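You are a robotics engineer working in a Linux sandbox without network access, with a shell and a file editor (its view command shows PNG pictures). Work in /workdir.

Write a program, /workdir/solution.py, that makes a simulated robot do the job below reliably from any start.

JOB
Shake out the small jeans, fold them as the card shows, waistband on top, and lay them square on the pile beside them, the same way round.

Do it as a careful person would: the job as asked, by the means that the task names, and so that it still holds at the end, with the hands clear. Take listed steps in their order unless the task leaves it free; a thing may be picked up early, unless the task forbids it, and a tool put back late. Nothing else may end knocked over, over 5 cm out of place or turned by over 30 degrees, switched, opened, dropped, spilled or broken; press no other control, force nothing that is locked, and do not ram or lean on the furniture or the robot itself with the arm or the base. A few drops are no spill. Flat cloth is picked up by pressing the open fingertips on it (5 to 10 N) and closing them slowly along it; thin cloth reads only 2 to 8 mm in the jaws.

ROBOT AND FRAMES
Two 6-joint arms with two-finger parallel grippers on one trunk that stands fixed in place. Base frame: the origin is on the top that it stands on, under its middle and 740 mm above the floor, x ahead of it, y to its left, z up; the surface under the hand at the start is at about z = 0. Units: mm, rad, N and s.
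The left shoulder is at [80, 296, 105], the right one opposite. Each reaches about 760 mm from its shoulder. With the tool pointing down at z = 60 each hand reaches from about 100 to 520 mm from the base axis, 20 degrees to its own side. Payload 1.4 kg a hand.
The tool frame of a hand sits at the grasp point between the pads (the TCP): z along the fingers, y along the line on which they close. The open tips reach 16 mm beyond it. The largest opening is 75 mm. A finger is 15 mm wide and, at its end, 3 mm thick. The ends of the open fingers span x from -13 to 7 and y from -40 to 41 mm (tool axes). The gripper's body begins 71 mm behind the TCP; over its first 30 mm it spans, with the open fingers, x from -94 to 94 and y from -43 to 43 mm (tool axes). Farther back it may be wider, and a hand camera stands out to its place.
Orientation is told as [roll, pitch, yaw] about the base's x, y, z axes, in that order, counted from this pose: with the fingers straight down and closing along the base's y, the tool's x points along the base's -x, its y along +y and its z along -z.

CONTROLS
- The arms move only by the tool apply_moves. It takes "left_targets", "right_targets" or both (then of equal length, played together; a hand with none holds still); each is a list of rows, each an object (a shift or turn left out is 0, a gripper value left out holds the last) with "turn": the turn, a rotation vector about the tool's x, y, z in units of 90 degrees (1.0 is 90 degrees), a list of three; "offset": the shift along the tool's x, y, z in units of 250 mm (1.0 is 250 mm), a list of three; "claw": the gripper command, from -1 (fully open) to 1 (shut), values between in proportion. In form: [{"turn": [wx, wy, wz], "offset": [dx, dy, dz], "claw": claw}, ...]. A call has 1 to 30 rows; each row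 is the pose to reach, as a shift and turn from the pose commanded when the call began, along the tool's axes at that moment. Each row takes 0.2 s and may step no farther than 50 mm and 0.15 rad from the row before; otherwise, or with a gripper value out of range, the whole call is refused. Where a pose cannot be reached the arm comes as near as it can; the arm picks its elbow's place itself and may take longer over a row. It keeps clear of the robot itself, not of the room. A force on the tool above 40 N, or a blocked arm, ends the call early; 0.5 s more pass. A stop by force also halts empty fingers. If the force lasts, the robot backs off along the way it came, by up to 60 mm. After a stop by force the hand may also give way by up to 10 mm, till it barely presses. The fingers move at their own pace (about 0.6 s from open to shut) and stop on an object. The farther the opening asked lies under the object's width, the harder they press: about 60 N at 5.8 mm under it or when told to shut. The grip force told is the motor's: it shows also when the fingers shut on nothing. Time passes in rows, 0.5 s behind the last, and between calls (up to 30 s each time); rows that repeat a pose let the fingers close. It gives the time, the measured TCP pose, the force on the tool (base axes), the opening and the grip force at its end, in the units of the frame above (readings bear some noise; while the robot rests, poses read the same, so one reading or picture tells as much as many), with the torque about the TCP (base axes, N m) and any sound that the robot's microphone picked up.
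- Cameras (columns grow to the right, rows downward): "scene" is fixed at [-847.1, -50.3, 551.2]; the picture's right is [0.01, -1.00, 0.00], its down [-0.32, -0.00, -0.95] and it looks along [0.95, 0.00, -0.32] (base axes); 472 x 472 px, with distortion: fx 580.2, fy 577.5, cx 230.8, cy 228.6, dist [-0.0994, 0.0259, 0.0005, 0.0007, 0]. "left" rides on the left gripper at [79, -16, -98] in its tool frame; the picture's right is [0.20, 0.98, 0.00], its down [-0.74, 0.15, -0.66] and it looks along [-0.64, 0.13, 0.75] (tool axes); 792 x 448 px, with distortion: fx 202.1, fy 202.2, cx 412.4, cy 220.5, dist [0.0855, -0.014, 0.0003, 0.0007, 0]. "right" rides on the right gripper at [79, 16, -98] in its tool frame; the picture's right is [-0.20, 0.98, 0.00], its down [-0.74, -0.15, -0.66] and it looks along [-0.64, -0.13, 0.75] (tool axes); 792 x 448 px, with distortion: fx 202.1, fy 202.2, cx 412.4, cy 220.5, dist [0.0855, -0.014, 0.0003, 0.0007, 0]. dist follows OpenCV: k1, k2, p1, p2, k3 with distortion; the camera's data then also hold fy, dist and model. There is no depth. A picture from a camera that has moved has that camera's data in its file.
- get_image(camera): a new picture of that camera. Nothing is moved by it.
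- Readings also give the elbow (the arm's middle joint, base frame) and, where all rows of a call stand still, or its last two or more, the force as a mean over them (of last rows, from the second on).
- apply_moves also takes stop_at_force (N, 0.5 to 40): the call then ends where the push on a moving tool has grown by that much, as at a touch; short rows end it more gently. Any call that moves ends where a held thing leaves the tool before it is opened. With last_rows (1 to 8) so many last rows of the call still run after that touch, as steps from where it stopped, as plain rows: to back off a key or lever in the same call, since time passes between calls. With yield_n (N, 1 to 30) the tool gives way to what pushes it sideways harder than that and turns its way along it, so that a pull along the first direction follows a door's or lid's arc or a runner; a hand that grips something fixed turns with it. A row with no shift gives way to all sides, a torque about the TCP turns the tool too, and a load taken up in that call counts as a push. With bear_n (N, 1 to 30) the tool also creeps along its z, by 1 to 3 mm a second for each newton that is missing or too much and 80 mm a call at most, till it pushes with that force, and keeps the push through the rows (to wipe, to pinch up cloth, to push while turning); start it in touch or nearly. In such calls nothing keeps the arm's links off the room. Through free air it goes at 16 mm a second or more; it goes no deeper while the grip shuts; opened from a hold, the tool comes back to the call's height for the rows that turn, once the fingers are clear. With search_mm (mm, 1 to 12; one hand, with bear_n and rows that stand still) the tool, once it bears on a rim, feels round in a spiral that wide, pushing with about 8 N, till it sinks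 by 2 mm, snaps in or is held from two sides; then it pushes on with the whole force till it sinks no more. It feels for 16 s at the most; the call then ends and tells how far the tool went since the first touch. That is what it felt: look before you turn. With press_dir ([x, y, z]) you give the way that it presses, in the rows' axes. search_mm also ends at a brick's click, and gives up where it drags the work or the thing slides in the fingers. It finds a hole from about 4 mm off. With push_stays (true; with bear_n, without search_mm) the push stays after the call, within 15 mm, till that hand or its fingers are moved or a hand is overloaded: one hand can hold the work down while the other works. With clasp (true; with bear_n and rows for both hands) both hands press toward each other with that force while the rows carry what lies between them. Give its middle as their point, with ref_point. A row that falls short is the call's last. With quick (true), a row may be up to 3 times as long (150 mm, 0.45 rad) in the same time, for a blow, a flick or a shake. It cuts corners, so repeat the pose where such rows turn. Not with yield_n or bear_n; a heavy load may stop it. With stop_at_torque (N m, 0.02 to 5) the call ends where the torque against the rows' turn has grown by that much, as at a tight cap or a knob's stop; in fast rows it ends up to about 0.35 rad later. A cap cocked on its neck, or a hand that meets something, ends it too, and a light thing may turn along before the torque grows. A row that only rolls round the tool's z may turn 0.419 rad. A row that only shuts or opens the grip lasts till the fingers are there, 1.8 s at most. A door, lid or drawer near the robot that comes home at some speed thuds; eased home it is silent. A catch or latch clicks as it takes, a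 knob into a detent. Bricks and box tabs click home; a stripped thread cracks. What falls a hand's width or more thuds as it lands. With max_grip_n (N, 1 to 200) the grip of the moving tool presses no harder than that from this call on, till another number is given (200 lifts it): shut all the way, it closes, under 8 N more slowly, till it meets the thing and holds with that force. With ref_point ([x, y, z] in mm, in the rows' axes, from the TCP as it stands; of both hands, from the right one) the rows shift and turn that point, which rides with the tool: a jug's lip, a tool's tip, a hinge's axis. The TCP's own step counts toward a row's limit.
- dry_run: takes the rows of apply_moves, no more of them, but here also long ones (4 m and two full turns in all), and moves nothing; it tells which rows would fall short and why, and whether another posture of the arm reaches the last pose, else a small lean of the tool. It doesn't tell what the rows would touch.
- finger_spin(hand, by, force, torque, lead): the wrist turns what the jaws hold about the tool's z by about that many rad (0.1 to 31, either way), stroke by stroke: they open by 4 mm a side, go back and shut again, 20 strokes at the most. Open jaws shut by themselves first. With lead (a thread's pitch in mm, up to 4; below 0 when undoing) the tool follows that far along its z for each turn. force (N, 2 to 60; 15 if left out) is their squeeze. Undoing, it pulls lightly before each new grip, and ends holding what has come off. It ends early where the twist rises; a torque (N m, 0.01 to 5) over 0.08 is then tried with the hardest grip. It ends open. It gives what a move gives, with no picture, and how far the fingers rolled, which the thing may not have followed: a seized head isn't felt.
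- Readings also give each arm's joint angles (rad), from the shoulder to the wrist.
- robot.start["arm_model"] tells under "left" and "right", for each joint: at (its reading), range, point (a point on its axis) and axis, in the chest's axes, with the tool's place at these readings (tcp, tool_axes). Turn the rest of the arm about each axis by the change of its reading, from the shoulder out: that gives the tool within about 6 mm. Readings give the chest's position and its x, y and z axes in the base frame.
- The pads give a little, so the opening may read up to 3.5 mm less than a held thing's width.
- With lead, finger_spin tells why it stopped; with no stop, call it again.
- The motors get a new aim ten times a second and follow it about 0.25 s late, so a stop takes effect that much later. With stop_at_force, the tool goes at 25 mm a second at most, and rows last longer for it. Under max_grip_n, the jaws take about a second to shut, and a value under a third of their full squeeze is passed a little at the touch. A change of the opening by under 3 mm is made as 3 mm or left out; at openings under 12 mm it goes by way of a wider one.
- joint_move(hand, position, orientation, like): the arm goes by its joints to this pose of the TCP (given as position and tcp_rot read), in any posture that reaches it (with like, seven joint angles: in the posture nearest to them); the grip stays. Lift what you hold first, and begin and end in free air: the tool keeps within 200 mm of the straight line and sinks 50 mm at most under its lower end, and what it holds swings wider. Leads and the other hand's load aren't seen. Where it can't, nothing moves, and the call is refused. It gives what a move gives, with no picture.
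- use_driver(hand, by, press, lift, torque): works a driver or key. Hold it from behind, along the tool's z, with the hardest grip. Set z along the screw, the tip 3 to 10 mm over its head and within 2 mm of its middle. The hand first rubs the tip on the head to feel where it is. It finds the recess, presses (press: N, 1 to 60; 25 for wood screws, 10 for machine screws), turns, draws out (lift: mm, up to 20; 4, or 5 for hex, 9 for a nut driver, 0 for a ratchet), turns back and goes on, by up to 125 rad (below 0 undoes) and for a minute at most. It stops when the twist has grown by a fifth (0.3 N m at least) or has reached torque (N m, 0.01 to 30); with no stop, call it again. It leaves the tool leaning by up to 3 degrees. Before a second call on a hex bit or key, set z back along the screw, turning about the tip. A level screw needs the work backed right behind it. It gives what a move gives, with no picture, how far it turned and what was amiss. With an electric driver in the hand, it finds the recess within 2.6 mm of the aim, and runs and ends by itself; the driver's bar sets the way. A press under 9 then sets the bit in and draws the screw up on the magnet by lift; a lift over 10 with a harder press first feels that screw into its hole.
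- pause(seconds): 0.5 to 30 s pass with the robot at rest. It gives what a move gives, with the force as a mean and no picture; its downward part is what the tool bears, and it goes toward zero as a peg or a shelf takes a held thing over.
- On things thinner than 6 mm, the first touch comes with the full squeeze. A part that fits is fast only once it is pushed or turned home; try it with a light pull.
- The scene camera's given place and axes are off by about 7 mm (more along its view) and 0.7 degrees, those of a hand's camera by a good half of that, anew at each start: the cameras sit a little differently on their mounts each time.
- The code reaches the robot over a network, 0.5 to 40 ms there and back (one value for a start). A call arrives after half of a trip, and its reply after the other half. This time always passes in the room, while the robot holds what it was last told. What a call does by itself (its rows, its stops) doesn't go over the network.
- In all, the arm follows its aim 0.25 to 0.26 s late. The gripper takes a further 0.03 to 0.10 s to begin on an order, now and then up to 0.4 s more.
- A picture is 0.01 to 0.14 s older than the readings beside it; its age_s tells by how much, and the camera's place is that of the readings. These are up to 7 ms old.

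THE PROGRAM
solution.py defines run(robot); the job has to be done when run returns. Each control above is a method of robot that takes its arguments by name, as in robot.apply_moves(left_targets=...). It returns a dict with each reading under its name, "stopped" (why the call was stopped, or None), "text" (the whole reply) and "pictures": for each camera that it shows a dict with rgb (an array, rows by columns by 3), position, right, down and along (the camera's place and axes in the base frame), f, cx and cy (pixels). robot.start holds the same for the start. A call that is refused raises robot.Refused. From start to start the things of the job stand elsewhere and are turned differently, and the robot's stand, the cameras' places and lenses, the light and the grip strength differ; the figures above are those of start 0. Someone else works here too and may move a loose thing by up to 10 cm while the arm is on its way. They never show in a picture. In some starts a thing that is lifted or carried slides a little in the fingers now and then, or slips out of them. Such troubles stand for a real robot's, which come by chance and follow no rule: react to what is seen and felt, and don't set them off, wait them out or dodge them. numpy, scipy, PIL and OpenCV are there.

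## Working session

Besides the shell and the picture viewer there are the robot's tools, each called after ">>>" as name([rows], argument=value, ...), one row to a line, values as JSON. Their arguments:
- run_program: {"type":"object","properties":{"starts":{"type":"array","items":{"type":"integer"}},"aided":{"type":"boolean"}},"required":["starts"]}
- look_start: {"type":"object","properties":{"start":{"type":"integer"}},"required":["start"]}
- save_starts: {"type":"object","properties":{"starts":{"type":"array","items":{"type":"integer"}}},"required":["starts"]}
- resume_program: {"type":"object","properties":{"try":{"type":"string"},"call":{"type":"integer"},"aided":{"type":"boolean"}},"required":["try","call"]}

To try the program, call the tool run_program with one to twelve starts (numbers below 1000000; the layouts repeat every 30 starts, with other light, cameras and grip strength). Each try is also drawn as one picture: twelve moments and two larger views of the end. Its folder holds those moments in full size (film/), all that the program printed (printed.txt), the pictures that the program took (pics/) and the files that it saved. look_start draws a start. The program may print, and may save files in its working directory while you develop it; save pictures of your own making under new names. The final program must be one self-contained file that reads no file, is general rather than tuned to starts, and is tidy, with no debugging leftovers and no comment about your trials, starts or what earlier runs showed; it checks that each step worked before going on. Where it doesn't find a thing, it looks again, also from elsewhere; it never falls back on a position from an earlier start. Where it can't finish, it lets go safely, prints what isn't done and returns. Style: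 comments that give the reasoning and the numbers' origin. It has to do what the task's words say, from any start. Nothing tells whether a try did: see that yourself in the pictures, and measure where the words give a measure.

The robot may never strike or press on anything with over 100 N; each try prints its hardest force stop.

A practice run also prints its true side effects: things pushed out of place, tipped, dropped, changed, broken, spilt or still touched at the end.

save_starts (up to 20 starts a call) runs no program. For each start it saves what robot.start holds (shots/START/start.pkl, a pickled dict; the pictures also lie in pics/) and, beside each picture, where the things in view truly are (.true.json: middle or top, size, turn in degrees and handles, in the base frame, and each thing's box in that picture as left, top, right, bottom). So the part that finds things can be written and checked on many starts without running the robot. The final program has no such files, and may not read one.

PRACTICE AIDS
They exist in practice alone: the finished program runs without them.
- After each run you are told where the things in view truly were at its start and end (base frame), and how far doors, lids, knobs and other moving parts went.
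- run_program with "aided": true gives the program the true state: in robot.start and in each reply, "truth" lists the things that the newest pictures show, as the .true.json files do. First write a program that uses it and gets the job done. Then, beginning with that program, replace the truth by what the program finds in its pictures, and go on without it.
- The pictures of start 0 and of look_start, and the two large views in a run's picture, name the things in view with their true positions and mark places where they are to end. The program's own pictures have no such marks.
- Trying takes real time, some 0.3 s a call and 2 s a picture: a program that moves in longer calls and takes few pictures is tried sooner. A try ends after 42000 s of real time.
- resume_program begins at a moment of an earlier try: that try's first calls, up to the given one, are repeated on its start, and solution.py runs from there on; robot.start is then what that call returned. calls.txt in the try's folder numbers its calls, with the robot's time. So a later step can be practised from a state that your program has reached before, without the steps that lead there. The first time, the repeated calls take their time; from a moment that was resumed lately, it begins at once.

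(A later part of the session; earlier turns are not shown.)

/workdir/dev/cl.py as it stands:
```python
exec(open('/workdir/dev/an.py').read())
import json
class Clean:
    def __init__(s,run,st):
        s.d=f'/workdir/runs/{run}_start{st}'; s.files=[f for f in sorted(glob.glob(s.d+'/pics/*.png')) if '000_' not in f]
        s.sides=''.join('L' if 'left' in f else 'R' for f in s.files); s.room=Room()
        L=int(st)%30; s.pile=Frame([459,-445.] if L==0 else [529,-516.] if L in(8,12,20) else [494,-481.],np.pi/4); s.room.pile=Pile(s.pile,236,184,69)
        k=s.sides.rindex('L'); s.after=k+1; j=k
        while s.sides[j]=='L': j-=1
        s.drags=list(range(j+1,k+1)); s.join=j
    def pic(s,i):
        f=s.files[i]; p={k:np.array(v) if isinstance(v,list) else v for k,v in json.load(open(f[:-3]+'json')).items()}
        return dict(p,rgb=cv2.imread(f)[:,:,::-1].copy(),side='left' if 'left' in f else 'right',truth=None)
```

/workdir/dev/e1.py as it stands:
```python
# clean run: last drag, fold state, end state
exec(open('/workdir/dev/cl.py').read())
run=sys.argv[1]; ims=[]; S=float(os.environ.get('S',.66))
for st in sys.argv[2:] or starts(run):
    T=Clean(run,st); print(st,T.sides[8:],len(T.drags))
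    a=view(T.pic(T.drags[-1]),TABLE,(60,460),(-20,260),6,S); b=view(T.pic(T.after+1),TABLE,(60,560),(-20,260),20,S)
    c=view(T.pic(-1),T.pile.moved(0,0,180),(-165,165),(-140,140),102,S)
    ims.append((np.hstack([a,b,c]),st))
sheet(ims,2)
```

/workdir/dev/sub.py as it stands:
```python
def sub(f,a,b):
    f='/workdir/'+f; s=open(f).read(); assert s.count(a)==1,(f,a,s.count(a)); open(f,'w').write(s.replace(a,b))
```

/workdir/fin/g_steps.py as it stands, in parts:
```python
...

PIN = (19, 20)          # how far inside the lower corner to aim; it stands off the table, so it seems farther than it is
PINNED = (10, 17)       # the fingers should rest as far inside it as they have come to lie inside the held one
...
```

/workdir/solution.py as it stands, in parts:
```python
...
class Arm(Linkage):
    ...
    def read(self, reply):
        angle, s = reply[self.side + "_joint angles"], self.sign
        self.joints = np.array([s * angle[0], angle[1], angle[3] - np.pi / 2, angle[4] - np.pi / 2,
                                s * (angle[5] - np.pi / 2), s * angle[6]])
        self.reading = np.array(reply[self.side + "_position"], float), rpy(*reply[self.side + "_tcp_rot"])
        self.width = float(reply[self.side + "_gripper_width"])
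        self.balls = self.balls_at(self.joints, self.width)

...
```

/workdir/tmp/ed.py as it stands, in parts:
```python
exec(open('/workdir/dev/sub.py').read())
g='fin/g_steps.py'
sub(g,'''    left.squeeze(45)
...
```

```bash
cd /workdir; python3 - <<'E'
exec(open('dev/sub.py').read())
sub('fin/g_steps.py',"PIN = (19, 20)          # how far inside the lower corner to aim; it stands off the table, so it seems farther than it is","PIN = (16, 16)          # how far inside the lower corner to aim; it stands off the table, so it seems farther than it is")
E
dev/mk.sh; wc -l solution.py; cp solution.py tmp/clean_048.py; rm -rf tmp/fin_048; cp -r fin tmp/fin_048
```

```text
1438 solution.py
```

>>> run_program(starts=[1500,1531,1562,1593,1624,1655,1686,1717,1748,1779,1810,1841], aided=false)

```text
start 1500: the program ran to its end; ended at 272 s after 128 calls; force stops 0; side effects: none; picture: runs/048_start1500/film.png
truly, at the start (base frame, mm): small jeans middle [211.0, -97.0, 19.0], its own corners (two of the hem, then the upper outer ends) [[241.0, -387.0, 9.0], [308.0, -116.0, 5.0], [297.0, -121.0, 8.0], [198.0, -57.0, 2.0]], the middle of its top edge [279.0, -27.0, 3.0], 39% lying open; folded small jeans middle [459.0, -445.0, 64.0], turned -45.0 degrees; folded small jeans middle [449.0, -448.0, 39.0], turned -44.0 degrees; folded small jeans middle [460.0, -445.0, 13.0], turned -46.0 degrees; jeans folding card middle [509.0, -61.0, 133.0], turned -51.0 degrees
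truly, at the end (base frame, mm): small jeans middle [467.0, -434.0, 93.0], its own corners (two of the hem, then the upper outer ends) [[404.0, -448.0, 81.0], [412.0, -464.0, 79.0], [514.0, -325.0, 110.0], [521.0, -337.0, 96.0]], the middle of its top edge [592.0, -410.0, 110.0], 21% lying open; folded small jeans middle [459.0, -445.0, 64.0], turned -45.0 degrees; folded small jeans middle [449.0, -448.0, 39.0], turned -44.0 degrees; folded small jeans middle [460.0, -445.0, 13.0], turned -46.0 degrees; jeans folding card middle [509.0, -61.0, 133.0], turned -51.0 degrees

start 1531: the program ran to its end; ended at 265 s after 132 calls; force stops 0; side effects: none; picture: runs/048_start1531/film.png
truly, at the start (base frame, mm): small jeans middle [201.0, -115.0, 19.0], its own corners (two of the hem, then the upper outer ends) [[120.0, -395.0, 10.0], [284.0, -168.0, 5.0], [272.0, -169.0, 8.0], [204.0, -72.0, 2.0]], the middle of its top edge [290.0, -75.0, 3.0], 39% lying open; folded small jeans middle [494.0, -481.0, 64.0], turned -45.0 degrees; folded small jeans middle [484.0, -484.0, 39.0], turned -44.0 degrees; folded small jeans middle [495.0, -481.0, 13.0], turned -46.0 degrees; jeans folding card middle [471.0, 2.0, 133.0], turned -45.0 degrees
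truly, at the end (base frame, mm): small jeans middle [498.0, -477.0, 92.0], its own corners (two of the hem, then the upper outer ends) [[435.0, -481.0, 84.0], [447.0, -490.0, 83.0], [529.0, -367.0, 119.0], [532.0, -375.0, 97.0]], the middle of its top edge [613.0, -431.0, 113.0], 22% lying open; folded small jeans middle [494.0, -481.0, 64.0], turned -45.0 degrees; folded small jeans middle [484.0, -484.0, 39.0], turned -44.0 degrees; folded small jeans middle [495.0, -481.0, 13.0], turned -46.0 degrees; jeans folding card middle [471.0, 2.0, 133.0], turned -45.0 degrees

start 1562: the program ran to its end; ended at 220 s after 111 calls; force stops 0; side effects: none; picture: runs/048_start1562/film.png
truly, at the start (base frame, mm): small jeans middle [198.0, -84.0, 19.0], its own corners (two of the hem, then the upper outer ends) [[123.0, -365.0, 10.0], [282.0, -135.0, 5.0], [270.0, -137.0, 8.0], [200.0, -41.0, 2.0]], the middle of its top edge [286.0, -42.0, 3.0], 39% lying open; folded small jeans middle [494.0, -481.0, 64.0], turned -45.0 degrees; folded small jeans middle [484.0, -484.0, 39.0], turned -44.0 degrees; folded small jeans middle [495.0, -481.0, 13.0], turned -46.0 degrees; jeans folding card middle [465.0, 30.0, 133.0], turned -46.0 degrees
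truly, at the end (base frame, mm): small jeans middle [504.0, -470.0, 92.0], its own corners (two of the hem, then the upper outer ends) [[447.0, -474.0, 79.0], [472.0, -456.0, 83.0], [556.0, -366.0, 108.0], [539.0, -376.0, 100.0]], the middle of its top edge [637.0, -438.0, 94.0], 24% lying open; folded small jeans middle [494.0, -481.0, 64.0], turned -45.0 degrees; folded small jeans middle [484.0, -484.0, 39.0], turned -44.0 degrees; folded small jeans middle [495.0, -481.0, 13.0], turned -46.0 degrees; jeans folding card middle [465.0, 30.0, 133.0], turned -46.0 degrees

start 1593: the program ran to its end; ended at 250 s after 124 calls; force stops 0; side effects: none; picture: runs/048_start1593/film.png
truly, at the start (base frame, mm): small jeans middle [235.0, -140.0, 19.0], its own corners (two of the hem, then the upper outer ends) [[274.0, -428.0, 10.0], [332.0, -155.0, 5.0], [322.0, -161.0, 8.0], [221.0, -99.0, 2.0]], the middle of its top edge [300.0, -68.0, 3.0], 39% lying open; folded small jeans middle [494.0, -481.0, 64.0], turned -45.0 degrees; folded small jeans middle [484.0, -484.0, 39.0], turned -44.0 degrees; folded small jeans middle [495.0, -481.0, 13.0], turned -46.0 degrees; jeans folding card middle [386.0, 21.0, 133.0], turned -43.0 degrees
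truly, at the end (base frame, mm): small jeans middle [494.0, -484.0, 93.0], its own corners (two of the hem, then the upper outer ends) [[426.0, -492.0, 83.0], [434.0, -521.0, 79.0], [531.0, -375.0, 111.0], [528.0, -379.0, 98.0]], the middle of its top edge [612.0, -448.0, 106.0], 21% lying open; folded small jeans middle [494.0, -481.0, 64.0], turned -45.0 degrees; folded small jeans middle [484.0, -484.0, 39.0], turned -44.0 degrees; folded small jeans middle [495.0, -481.0, 13.0], turned -46.0 degrees; jeans folding card middle [392.0, 28.0, 133.0], turned -42.0 degrees

start 1624: the program ran to its end; ended at 222 s after 112 calls; force stops 0; side effects: none; picture: runs/048_start1624/film.png
truly, at the start (base frame, mm): small jeans middle [185.0, -111.0, 19.0], its own corners (two of the hem, then the upper outer ends) [[148.0, -400.0, 10.0], [275.0, -151.0, 5.0], [263.0, -154.0, 8.0], [182.0, -68.0, 2.0]], the middle of its top edge [267.0, -58.0, 3.0], 39% lying open; folded small jeans middle [494.0, -481.0, 64.0], turned -45.0 degrees; folded small jeans middle [484.0, -484.0, 39.0], turned -44.0 degrees; folded small jeans middle [495.0, -481.0, 13.0], turned -46.0 degrees; jeans folding card middle [473.0, 5.0, 133.0], turned -41.0 degrees
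truly, at the end (base frame, mm): small jeans middle [502.0, -479.0, 92.0], its own corners (two of the hem, then the upper outer ends) [[445.0, -486.0, 85.0], [456.0, -484.0, 83.0], [547.0, -375.0, 107.0], [542.0, -380.0, 98.0]], the middle of its top edge [631.0, -440.0, 94.0], 23% lying open; folded small jeans middle [494.0, -481.0, 64.0], turned -45.0 degrees; folded small jeans middle [484.0, -484.0, 39.0], turned -44.0 degrees; folded small jeans middle [495.0, -481.0, 13.0], turned -46.0 degrees; jeans folding card middle [473.0, 5.0, 133.0], turned -41.0 degrees

start 1655: the program ran to its end; ended at 234 s after 114 calls; force stops 0; side effects: none; picture: runs/048_start1655/film.png
truly, at the start (base frame, mm): small jeans middle [214.0, -103.0, 19.0], its own corners (two of the hem, then the upper outer ends) [[251.0, -392.0, 10.0], [312.0, -119.0, 5.0], [301.0, -125.0, 8.0], [200.0, -63.0, 2.0]], the middle of its top edge [280.0, -31.0, 3.0], 39% lying open; folded small jeans middle [494.0, -481.0, 64.0], turned -45.0 degrees; folded small jeans middle [484.0, -484.0, 39.0], turned -44.0 degrees; folded small jeans middle [495.0, -481.0, 13.0], turned -46.0 degrees; jeans folding card middle [491.0, -3.0, 133.0], turned -49.0 degrees
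truly, at the end (base frame, mm): small jeans middle [487.0, -479.0, 92.0], its own corners (two of the hem, then the upper outer ends) [[419.0, -481.0, 79.0], [409.0, -488.0, 79.0], [552.0, -390.0, 108.0], [531.0, -385.0, 104.0]], the middle of its top edge [620.0, -451.0, 84.0], 23% lying open; folded small jeans middle [494.0, -481.0, 64.0], turned -45.0 degrees; folded small jeans middle [484.0, -484.0, 39.0], turned -44.0 degrees; folded small jeans middle [495.0, -481.0, 13.0], turned -46.0 degrees; jeans folding card middle [491.0, -3.0, 133.0], turned -49.0 degrees

start 1686: the program ran to its end; ended at 223 s after 115 calls; force stops 0; side effects: none; picture: runs/048_start1686/film.png
truly, at the start (base frame, mm): small jeans middle [215.0, -147.0, 19.0], its own corners (two of the hem, then the upper outer ends) [[260.0, -434.0, 10.0], [313.0, -160.0, 5.0], [302.0, -166.0, 8.0], [200.0, -107.0, 2.0]], the middle of its top edge [279.0, -73.0, 3.0], 39% lying open; folded small jeans middle [494.0, -481.0, 64.0], turned -45.0 degrees; folded small jeans middle [484.0, -484.0, 39.0], turned -44.0 degrees; folded small jeans middle [495.0, -481.0, 13.0], turned -46.0 degrees; jeans folding card middle [449.0, 6.0, 133.0], turned -49.0 degrees
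truly, at the end (base frame, mm): small jeans middle [498.0, -476.0, 92.0], its own corners (two of the hem, then the upper outer ends) [[427.0, -470.0, 79.0], [425.0, -485.0, 79.0], [546.0, -368.0, 116.0], [544.0, -381.0, 96.0]], the middle of its top edge [632.0, -436.0, 90.0], 23% lying open; folded small jeans middle [494.0, -481.0, 64.0], turned -45.0 degrees; folded small jeans middle [484.0, -484.0, 39.0], turned -44.0 degrees; folded small jeans middle [495.0, -481.0, 13.0], turned -46.0 degrees; jeans folding card middle [449.0, 6.0, 133.0], turned -49.0 degrees

start 1717: the program ran to its end; ended at 228 s after 117 calls; force stops 0; side effects: none; picture: runs/048_start1717/film.png
truly, at the start (base frame, mm): small jeans middle [212.0, -90.0, 19.0], its own corners (two of the hem, then the upper outer ends) [[151.0, -375.0, 10.0], [299.0, -137.0, 5.0], [287.0, -139.0, 8.0], [212.0, -47.0, 2.0]], the middle of its top edge [298.0, -44.0, 3.0], 39% lying open; folded small jeans middle [494.0, -481.0, 64.0], turned -45.0 degrees; jeans folding card middle [551.0, -126.0, 133.0], turned -46.0 degrees; folded small jeans middle [484.0, -484.0, 39.0], turned -44.0 degrees; folded small jeans middle [495.0, -481.0, 13.0], turned -46.0 degrees
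truly, at the end (base frame, mm): small jeans middle [497.0, -480.0, 92.0], its own corners (two of the hem, then the upper outer ends) [[420.0, -489.0, 79.0], [417.0, -497.0, 79.0], [547.0, -374.0, 113.0], [539.0, -378.0, 100.0]], the middle of its top edge [631.0, -440.0, 92.0], 22% lying open; folded small jeans middle [494.0, -481.0, 64.0], turned -45.0 degrees; folded small jeans middle [484.0, -484.0, 39.0], turned -44.0 degrees; folded small jeans middle [495.0, -481.0, 13.0], turned -46.0 degrees

start 1748: the program ran to its end; ended at 249 s after 135 calls; force stops 0; side effects: none; picture: runs/048_start1748/film.png
truly, at the start (base frame, mm): small jeans middle [217.0, -124.0, 19.0], its own corners (two of the hem, then the upper outer ends) [[230.0, -415.0, 10.0], [313.0, -148.0, 5.0], [301.0, -153.0, 8.0], [206.0, -82.0, 2.0]], the middle of its top edge [288.0, -58.0, 3.0], 39% lying open; folded small jeans middle [529.0, -516.0, 64.0], turned -45.0 degrees; folded small jeans middle [520.0, -519.0, 39.0], turned -44.0 degrees; jeans folding card middle [588.0, -82.0, 133.0], turned -44.0 degrees; folded small jeans middle [531.0, -516.0, 13.0], turned -46.0 degrees
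truly, at the end (base frame, mm): small jeans middle [524.0, -521.0, 92.0], its own corners (two of the hem, then the upper outer ends) [[463.0, -518.0, 84.0], [471.0, -509.0, 82.0], [574.0, -420.0, 114.0], [561.0, -430.0, 99.0]], the middle of its top edge [649.0, -490.0, 97.0], 23% lying open; folded small jeans middle [529.0, -516.0, 64.0], turned -45.0 degrees; folded small jeans middle [520.0, -519.0, 39.0], turned -44.0 degrees; folded small jeans middle [531.0, -516.0, 13.0], turned -46.0 degrees

start 1779: the program ran to its end; ended at 314 s after 151 calls; force stops 0; side effects: none; picture: runs/048_start1779/film.png
truly, at the start (base frame, mm): small jeans middle [249.0, -150.0, 19.0], its own corners (two of the hem, then the upper outer ends) [[153.0, -425.0, 10.0], [329.0, -208.0, 5.0], [317.0, -208.0, 8.0], [255.0, -108.0, 2.0]], the middle of its top edge [340.0, -115.0, 3.0], 39% lying open; folded small jeans middle [494.0, -481.0, 64.0], turned -45.0 degrees; folded small jeans middle [484.0, -484.0, 39.0], turned -44.0 degrees; folded small jeans middle [495.0, -481.0, 13.0], turned -46.0 degrees; jeans folding card middle [442.0, 65.0, 133.0], turned -44.0 degrees
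truly, at the end (base frame, mm): small jeans middle [501.0, -470.0, 94.0], its own corners (two of the hem, then the upper outer ends) [[418.0, -453.0, 79.0], [467.0, -483.0, 85.0], [575.0, -375.0, 116.0], [566.0, -393.0, 106.0]], the middle of its top edge [593.0, -432.0, 90.0], 24% lying open; folded small jeans middle [494.0, -481.0, 64.0], turned -45.0 degrees; folded small jeans middle [484.0, -484.0, 39.0], turned -44.0 degrees; jeans folding card middle [442.0, 65.0, 133.0], turned -44.0 degrees; folded small jeans middle [495.0, -481.0, 13.0], turned -46.0 degrees
Not done: the jeans are not laid square on the pile; the jeans stick out from the pile by 16 mm.

start 1810: the program ran to its end; ended at 228 s after 117 calls; force stops 0; side effects: none; picture: runs/048_start1810/film.png
truly, at the start (base frame, mm): small jeans middle [197.0, -152.0, 19.0], its own corners (two of the hem, then the upper outer ends) [[236.0, -440.0, 10.0], [295.0, -167.0, 5.0], [284.0, -173.0, 8.0], [183.0, -111.0, 2.0]], the middle of its top edge [263.0, -80.0, 3.0], 39% lying open; folded small jeans middle [494.0, -481.0, 64.0], turned -45.0 degrees; folded small jeans middle [484.0, -484.0, 39.0], turned -44.0 degrees; folded small jeans middle [495.0, -481.0, 13.0], turned -46.0 degrees; jeans folding card middle [477.0, 41.0, 133.0], turned -43.0 degrees
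truly, at the end (base frame, mm): small jeans middle [500.0, -478.0, 92.0], its own corners (two of the hem, then the upper outer ends) [[432.0, -495.0, 79.0], [430.0, -486.0, 83.0], [551.0, -375.0, 111.0], [551.0, -384.0, 98.0]], the middle of its top edge [632.0, -443.0, 97.0], 23% lying open; folded small jeans middle [494.0, -481.0, 64.0], turned -45.0 degrees; folded small jeans middle [484.0, -484.0, 39.0], turned -44.0 degrees; folded small jeans middle [495.0, -481.0, 13.0], turned -46.0 degrees; jeans folding card middle [477.0, 41.0, 133.0], turned -43.0 degrees

start 1841: the program ran to its end; ended at 264 s after 128 calls; force stops 0; side effects: none; picture: runs/048_start1841/film.png
truly, at the start (base frame, mm): small jeans middle [210.0, -84.0, 19.0], its own corners (two of the hem, then the upper outer ends) [[161.0, -371.0, 10.0], [299.0, -128.0, 5.0], [287.0, -130.0, 8.0], [209.0, -41.0, 2.0]], the middle of its top edge [294.0, -35.0, 3.0], 39% lying open; folded small jeans middle [494.0, -481.0, 64.0], turned -45.0 degrees; jeans folding card middle [552.0, -133.0, 133.0], turned -48.0 degrees; folded small jeans middle [484.0, -484.0, 39.0], turned -44.0 degrees; folded small jeans middle [495.0, -481.0, 13.0], turned -46.0 degrees
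truly, at the end (base frame, mm): small jeans middle [507.0, -479.0, 92.0], its own corners (two of the hem, then the upper outer ends) [[422.0, -480.0, 84.0], [441.0, -488.0, 83.0], [553.0, -381.0, 107.0], [531.0, -377.0, 104.0]], the middle of its top edge [634.0, -436.0, 95.0], 23% lying open; folded small jeans middle [494.0, -481.0, 64.0], turned -45.0 degrees; folded small jeans middle [484.0, -484.0, 39.0], turned -44.0 degrees; folded small jeans middle [495.0, -481.0, 13.0], turned -46.0 degrees
```

```bash
cd /workdir; S=0.8 python3 dev/e1.py 048
```

```text
1500 RRRRLRRRRLLLLRRRR 4
1531 RRRRLRRRRRLLLLRRRR 4
1562 RRRRLRRRRRLRRRR 1
1593 RRRRLRRRRRLLLRRRR 3
1624 RRRRLRRRRRLRRRR 1
1655 RRRRLRRRRLLRRRR 2
1686 RRRRLRRRRRRLRRRR 1
1717 RRRRLRRRRRRLRRRR 1
1748 RRRRLRRRRRRLRRRRRLRRRR 1
1779 RRRRRLRRRRRLLLLLLRRRR 6
1810 RRRRLRRRRRLLRRRR 2
1841 RRRRLRRRRLLLLRRRR 4
```

View /workdir/tmp/a.png

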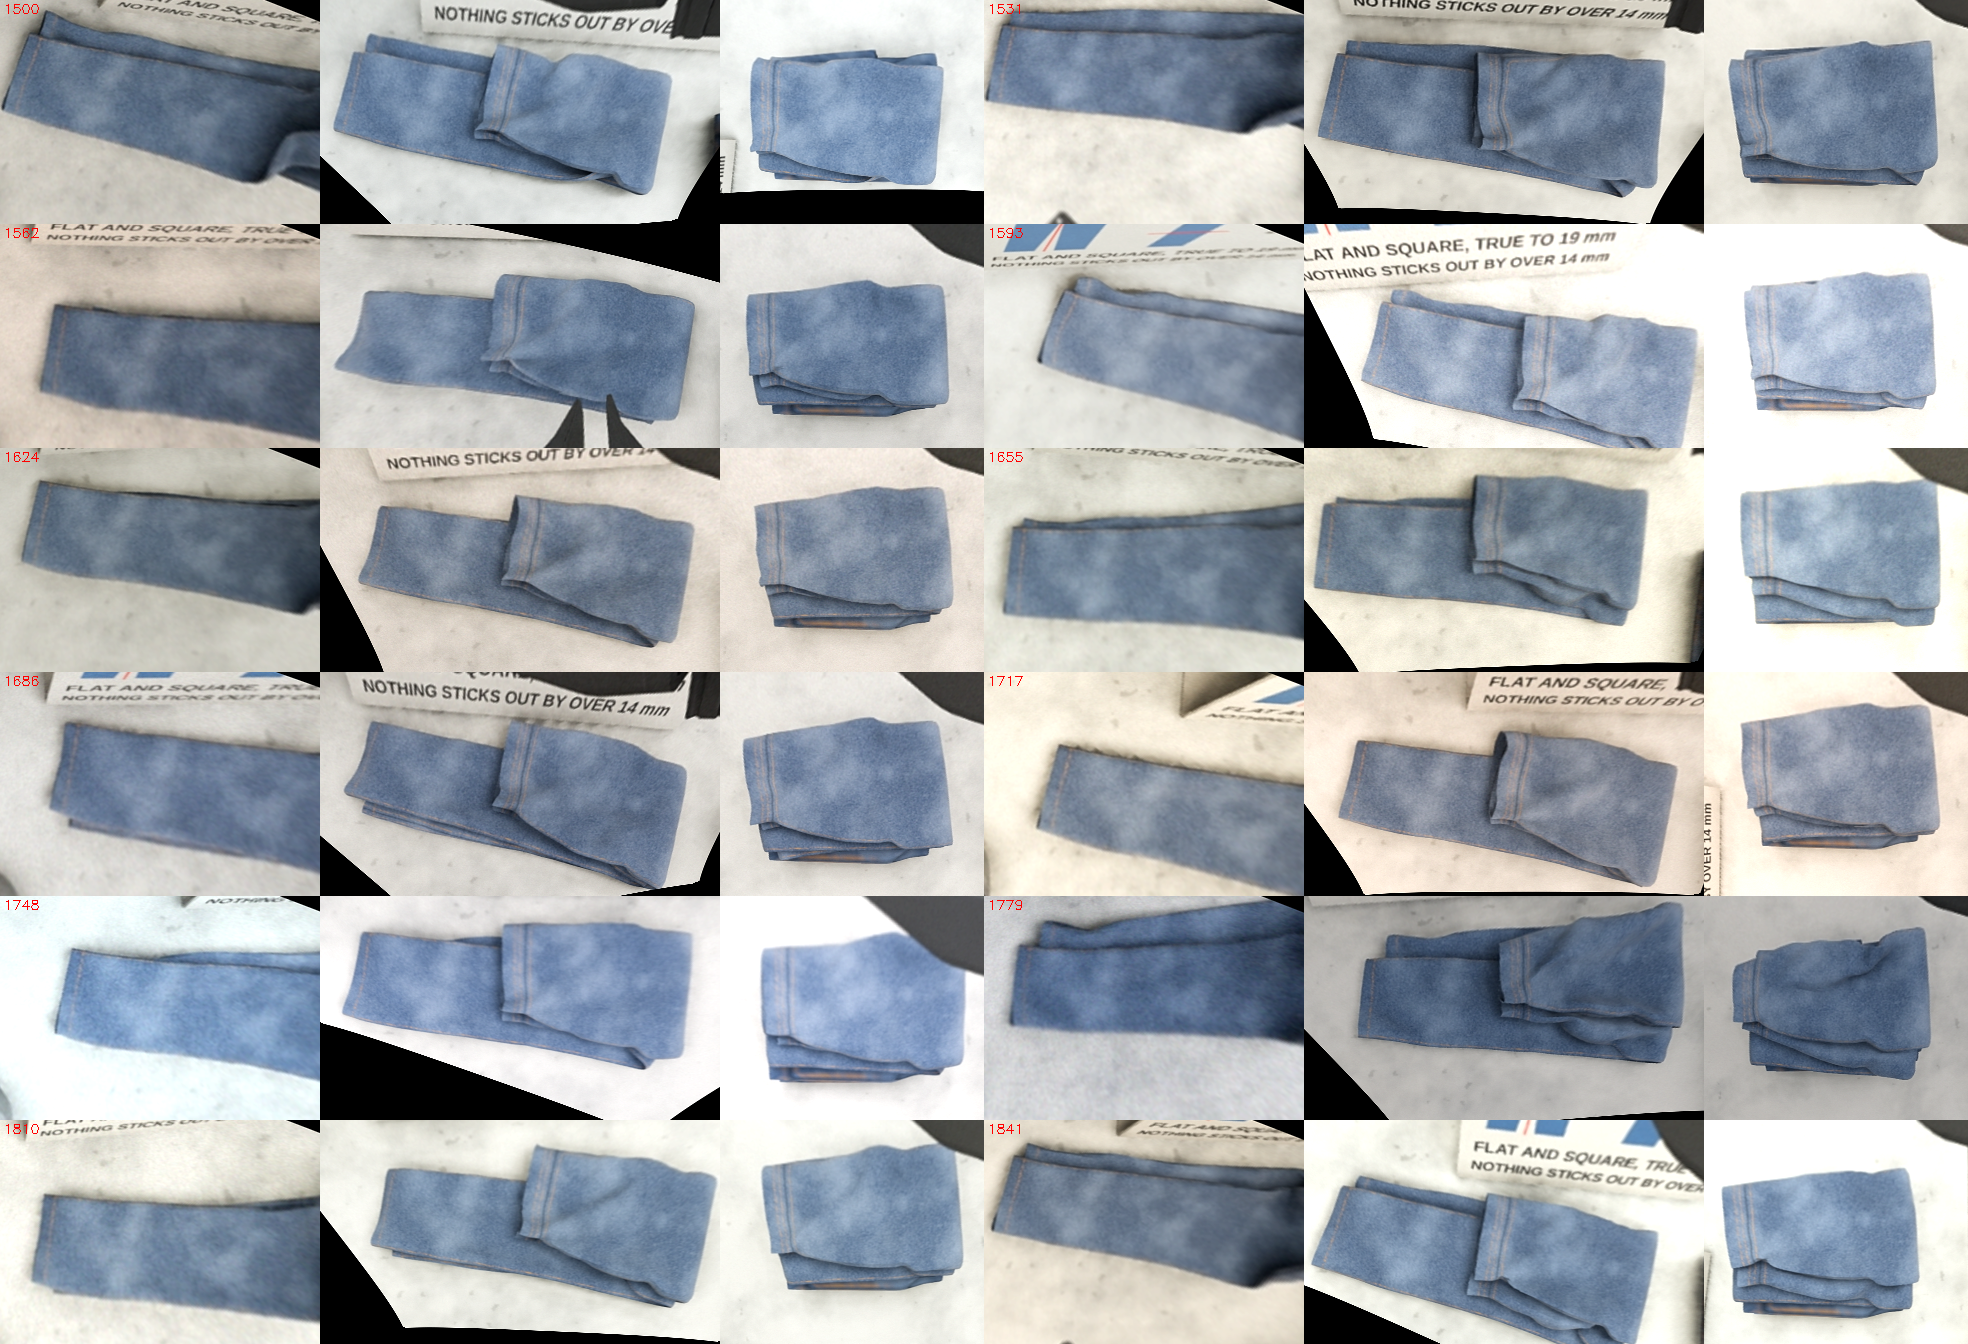

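```bash
cd /workdir; cat dev/an.py; ls runs/048_start1500 runs/048_start1500/film; cat fin/e_find.py
```

```text
import sys,os,glob,pickle,re
for f in sorted(glob.glob('/workdir/fin/*.py')): exec(open(f).read())
np.set_printoptions(precision=1,suppress=True,linewidth=200)
def I(*v): return np.round(np.hstack(v)).astype(int).tolist()
def uvz(p,F=TABLE): p=np.r_[p,0][:3]; return I(*F.of(p),p[2])
def starts(run): return sorted(int(d.split('start')[-1]) for d in glob.glob(f'/workdir/runs/{run}_start*'))
class Try:
    def __init__(s,run,st):
        s.d=f'/workdir/runs/{run}_start{st}'; s.st=st; s.rec,cal=pickle.load(open(s.d+'/rec.pkl','rb')); s.arms={}
        for k,v in cal.items(): a=s.arms[k]=Linkage(k); a.bias,a.shift,a.mount=v
        fs={c:sorted(glob.glob(f'{s.d}/pics/*_{c}.png'))[1:] for c in('left','right','scene')}
        for r in s.rec: r['file']=fs[r['side']].pop(0) if fs[r['side']] else None
        s.log=open(s.d+'/log.txt').read().split('\n'); s.room=Room()
        c=s.frame('find_card'); s.room.card=Card(c,230.) if c else s.room.card
        L=int(st)%30; s.pile=Frame([459,-445.] if L==0 else [529,-516.] if L in(8,12,20) else [494,-481.],np.pi/4); s.room.pile=Pile(s.pile,236,184,69)
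    def frame(s,name,n=-1):
        m=[re.search(r'F\[(-?\d+), (-?\d+)\]@(-?[\d.]+)',l) for l in s.log if l.startswith('SEE '+name)]; m=[k for k in m if k]
        return TABLE.moved(*map(float,m[n].groups())) if m else None
    def find(s,tag,n=-1,cam=None):
        R=[r for r in s.rec if re.fullmatch(tag.replace('+','\\+'),r['tag']) and cam in(None,r['side'])]
        return R[n] if -len(R)<=n<len(R) else None
    def pic(s,r):
        p=dict(r,rgb=cv2.imread(r['file'])[:,:,::-1].copy())
        return p if r['side']=='scene' else corrected(s.arms[r['side']],p,0.,0.,s.arms[r['side']].mount)
def project(p,P): return pixels(p,(P-p['position'])@axes_of(p).T).astype(np.float32)
COL=[(0,255,0),(255,255,0),(0,0,255),(255,0,255),(0,255,255)]
def marks(r): t=r['truth']; return [np.array(k) for k in t['own_corners']+[t['neck']]] if t else []
def view(p,F,xs,ys,z,S=1.,g=1.3,mark=True):
    a,b=np.meshgrid(np.arange(*xs,1/S),np.arange(ys[1],ys[0],-1/S)); im=cv2.convertScaleAbs(cv2.remap(p['rgb'][:,:,::-1],project(p,F.at(a,b,z)),None,cv2.INTER_CUBIC),alpha=g)
    for k,c in zip(marks(p) if mark else [],COL): x,y=F.of(k); cv2.circle(im,(int((x-xs[0])*S),int((ys[1]-y)*S)),2,c,-1)
    return im
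def zoom(p,at,wh=(300,300),S=1.,g=1.3):
    d=at-p['position']; d/=length(d); x=np.cross(d,UP); x/=length(x); y=np.cross(d,x)
    a,b=np.meshgrid(np.arange(-wh[0]/2,wh[0]/2,1/S),np.arange(-wh[1]/2,wh[1]/2,1/S)); return cv2.convertScaleAbs(cv2.remap(p['rgb'][:,:,::-1],project(p,at+a[...,None]*x+b[...,None]*y),None,cv2.INTER_CUBIC),alpha=g)
def sheet(ims,k,name='a'):
    for im,t in ims: cv2.putText(im,str(t),(3,13),0,.45,(0,0,255),1)
    ims=[i for i,_ in ims]; ims+=[ims[0]*0]*(-len(ims)%k); cv2.imwrite(f'/workdir/tmp/{name}.png',np.vstack([np.hstack(ims[i:i+k]) for i in range(0,len(ims),k)]))

def find_packet(room, pic):
    """Axes at the middle of the packet that lies on the pile, from a picture taken above it.

    Being higher, the packet hides the pile's edges at both ends and on the far side; those three edges are its own.
    """
    pile = room.pile
    points = nearest(patches(room, Chart(pic, pile.top + 36).denim), pile.middle.origin)
    x, y = pile.middle.of(points)
    across, along, near = np.arange(-55, 46, 10), np.arange(-90, 91, 10), np.sign(pile.middle.of(pic["position"])[1])
    ends = [(x[abs(y - mark) < 3].min(initial=0) + x[abs(y - mark) < 3].max(initial=0)) / 2 for mark in across]
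    side = [near * ((near * y)[abs(x - mark) < 3].min(initial=0) + FOLDED_WIDTH / 2 - 3) for mark in along]
    (skew, ahead), (slope, aside) = np.polyfit(across, ends, 1), np.polyfit(along, side, 1)
    return pile.middle.moved(ahead, aside, np.degrees(slope - skew) / 2 - 2)      # the far side flares 4 degrees to the crotch


runs/048_start1500:
calls.txt
film
film.png
pics
printed.txt
solution.py

runs/048_start1500/film:
00_0s.png
01_18s.png
02_43s.png
03_62s.png
04_82s.png
05_103s.png
06_114s.png
07_138s.png
08_166s.png
09_202s.png
10_244s.png
11_272s.png
# ------------------------------------------------------------------ finding things
def agreement(pics, points, contrast):
    """How well pictures from different places agree on the marks at a grid of points; only a true surface scores."""
    marks = []
    for pic in pics:
        rgb, seen = sampled(pic, points)
        light = np.log(rgb[..., 0] + 10)
        spots = cv2.GaussianBlur(light, (0, 0), 0.8) - cv2.GaussianBlur(light, (0, 0), 2.0)
        marks.append(np.tanh(spots / contrast) * ndimage.binary_erosion(seen, iterations=4, border_value=1))
    return np.sum(marks, 0) ** 2 - np.square(marks).sum(0)


def find_card(pics):
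    """The card: the leaning plane on which the pictures agree about its print."""
    def columns(foot, cell):
        x, s = np.meshgrid(np.arange(-400, 400, cell), np.arange(0, CARD_TOP / np.cos(CARD_LEAN), cell))
        return x[0], agreement(pics, foot.at(x, s * np.sin(CARD_LEAN), s * np.cos(CARD_LEAN)), 0.15).sum(0)

    foot = TABLE.moved(380, 240)        # the middle of the back of the table
    for cell, step, n in ((8.0, 16.0, 6), (4.0, 5.0, 2)):
        feet = [foot.moved(0, i * step, j * step / 4.4) for i in range(-n, n + 1) for j in range(-n, n + 1)]
        foot = max(feet, key=lambda f: columns(f, cell)[1].sum())
    x, score = columns(foot, cell)
    first, last = (x[np.argmax(np.cumsum(score) > share * score.sum())] for share in (0.06, 0.94))
    if 280 < last - first < 460:        # the print fills most of its width, but is not quite centred
        return Card(foot.moved((first + last) / 2 + 15, 0), CARD_HALF + 20)


def patches(room, denim):
    """The points of each piece of denim that lies in front of the card, whose print is blue too."""
    denim = denim & (room.card.foot.of(Chart.POINTS)[1] < 20) & (length(Chart.POINTS) > MAST_FOOT)
    labels, n = ndimage.label(ndimage.binary_fill_holes(ndimage.binary_opening(denim, iterations=2)))
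    pieces = [Chart.POINTS[labels == k + 1] for k in range(n)]
    return [piece for piece in pieces if area(piece) > 12000]       # a third of a folded pair


def area(points):
    return len(points) * Chart.CELL ** 2


def nearest(pieces, place):
    """The piece that lies nearest to a place; no points if there is none."""
    return min(pieces, key=lambda piece: length(piece - place).min(), default=np.zeros((0, 3)))


def off_pile(room, chart):
    """Where a chart doesn't show the pile, which, seen at a slant, hides more of the table than it stands on."""
    sights = (Chart.POINTS + chart.height * UP - chart.eye) / (chart.eye[2] - chart.height)
    return np.all([room.pile_gap(chart.eye + sights * (chart.eye[2] - z)) > 12
                   for z in np.linspace(0, room.pile.top, 4)], 0)


def loose_cloth(room, chart):
    return patches(room, chart.denim & off_pile(room, chart))


def box(points):
    """The smallest rectangle round some points: axes at its middle with x along it, its length and its width."""
    middle, size, angle = cv2.minAreaRect(points[:, :2].astype(np.float32))
    return Frame(middle, np.radians(angle + 90 * (size[1] > size[0]))), max(size), min(size)


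def outline(points, along):
    """Like box, for a packet that lies roughly along some axes; its middle line, not one edge, sets the direction."""
    x, y = along.of(points)
    marks = np.linspace(x.min() + 30, x.max() - 30, 12)
    middles = [np.percentile(y[abs(x - mark) < 4], [1, 99]).mean() for mark in marks]
    along = along.moved(0, 0, np.degrees(np.arctan(np.polyfit(marks, middles, 1)[0])))
    xs, ys = (np.percentile(v, [0.2, 99.8]) for v in along.of(points))
    return along.moved(xs.mean(), ys.mean()), np.ptp(xs), np.ptp(ys)


def squareness(points):
    return area(points) / np.prod(box(points)[1:])


def cloth_in(room, pics):
    """The pieces of denim on which most of the pictures agree, the squarest first."""
    charts = [Chart(pic, 15.0) for pic in pics]
    agreed = 2 * np.sum([chart.denim for chart in charts], 0) > np.sum([chart.seen for chart in charts], 0)
    return sorted(patches(room, agreed & (TABLE.of(Chart.POINTS)[0] > 25)), key=squareness, reverse=True)


def find_pile(room, pic, near, top):
    """The pile that stands near a place, if its top lies at this height."""
    # What is denim both at the height of its top and of its foot is its plan, without the sides that the picture shows.
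    chart = Chart(pic, top - 8)
    points = nearest(patches(room, chart.denim & Chart(pic, 8.0).denim), near)
    if room.pile and area(points) > 1.2 * room.pile.length * room.pile.width:       # the jeans lie close behind its edge
        points = points[room.pile_gap(points) < 5]
    if not len(points):
        return None
    middle, long, wide = box(points)
    if abs(long - FOLDED_LENGTH) > 45 or abs(wide - FOLDED_WIDTH) > 50:
        return None
    # The least blue spots are the yellow stitches and the label, and they crowd at the waistband.
    x, y = middle.of(Chart.POINTS)
    inner = (abs(x) < long / 2 - 14) & (abs(y) < wide / 2 - 45)
    stitches = x[inner & (chart.blue < np.percentile(chart.blue[inner], 4))]
    return Pile(middle.moved(0, 0, 180 * (np.median(stitches) < 0)), long, wide, top)


def pile_top(pics, near):
    """The height at which the pictures agree on the stitches of the top pair."""
    x, y = np.meshgrid(np.arange(-150, 150, 2.5), np.arange(-150, 150, 2.5))
    return max(np.arange(30, 130, 3.0), key=lambda z: agreement(pics, Frame(near, 0).at(x, y, z), 0.05).sum())


def heap_axes(points):
    """Axes at the middle of the heap, with x pointing away from the leg that trails out of it."""
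    middle = points.mean(0)
    far = length(points - middle)
    leg = points[(far > far.max() - 110) & (length(points - points[far.argmax()]) < 180)]
    return Frame(middle, bearing(middle - leg.mean(0)))


def outermost(points, direction, depth):
    far = points @ direction
    return points[far > far.max() - depth].mean(0)


def find_corner(points, guess, span, depth, doubt):
    """A corner of cloth within doubt of a guess, as axes: x along its straight edge, y into the cloth.

    The edge is fitted over a span of x; the corner is where a strip of this depth along the edge ends.
    """
    marks = np.arange(*span, 5.0)
    for _ in range(2):
        x, y = guess.of(points)
        rim = np.array([y[(abs(y) < doubt) & (abs(x - m) < 2.5)].min(initial=doubt) for m in marks]) - Chart.CELL / 2
        a, b = least_squares(lambda k: k[0] + k[1] * marks - rim, [np.median(rim), 0], loss="cauchy", f_scale=2.0).x
        straight = np.mean((abs(a + b * marks - rim) < 4) & (abs(rim) < doubt - 4))
        guess = guess.moved(0, a, np.degrees(np.arctan(b)))
        x, y = guess.of(points)
        strip = x[(y > 4) & (y < depth) & (abs(x) < doubt)]
        if len(strip) < 10:
            return None
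        end = np.percentile(strip, 2)
        guess = guess.moved(end, 0)
    if straight > 0.6 and abs(end) < doubt / 2:
        return guess


def opening_angle(points, corner):
    """The angle of a corner in degrees, from how much of a ring round it is cloth."""
    far = length(points - corner)
    return 360 * area(points[(far > 20) & (far < 55)]) / (np.pi * (55 ** 2 - 20 ** 2))


def find_band(chart, points, towards_fold):
    """Axes where the edge of the band, laid back on the legs, crosses their middle line; x points at the fold."""
    middle, long, _ = box(points)
    middle = middle.moved(0, 0, 180 * (middle.x @ towards_fold < 0))
    near = length(Chart.POINTS - middle.origin) < 110
    cells, blue = Chart.POINTS[near], chart.blue[near]

    def blueness(line):
        x, y = line.of(cells)
        return blue[(abs(x) < 7) & (abs(y - 10) < 28)].mean()

    # Its two rows of yellow stitches, 20 mm inside the edge, make the least blue stripe across the cloth.
    lines = [middle.moved(x, 0, turn) for x in range(-50, 70, 2) for turn in range(-15, 16, 5)]
    scores = [blueness(line) for line in lines]
    if long < 2 * FOLDED_LENGTH and min(scores) < np.median(scores) - 0.05:
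        edge = Frame(lines[np.argmin(scores)].origin, middle.angle).moved(-20, 0)
        middle, long, _ = outline(points[edge.of(points)[0] > 0], edge)
        return middle.moved(middle.of(edge.origin)[0], 0)


def changed(before, after, place):
    """The share of the table round a place that one chart shows bare and the other well inside the cloth."""
    both = before.seen & after.seen & (length(Chart.POINTS - place) < 150)
    wide, now = (ndimage.binary_dilation(chart.denim | ~chart.seen, iterations=6) for chart in (before, after))
    return (both & ((after.denim & ~wide) | (before.denim & ~now))).sum() / (both.sum() + 1)
```

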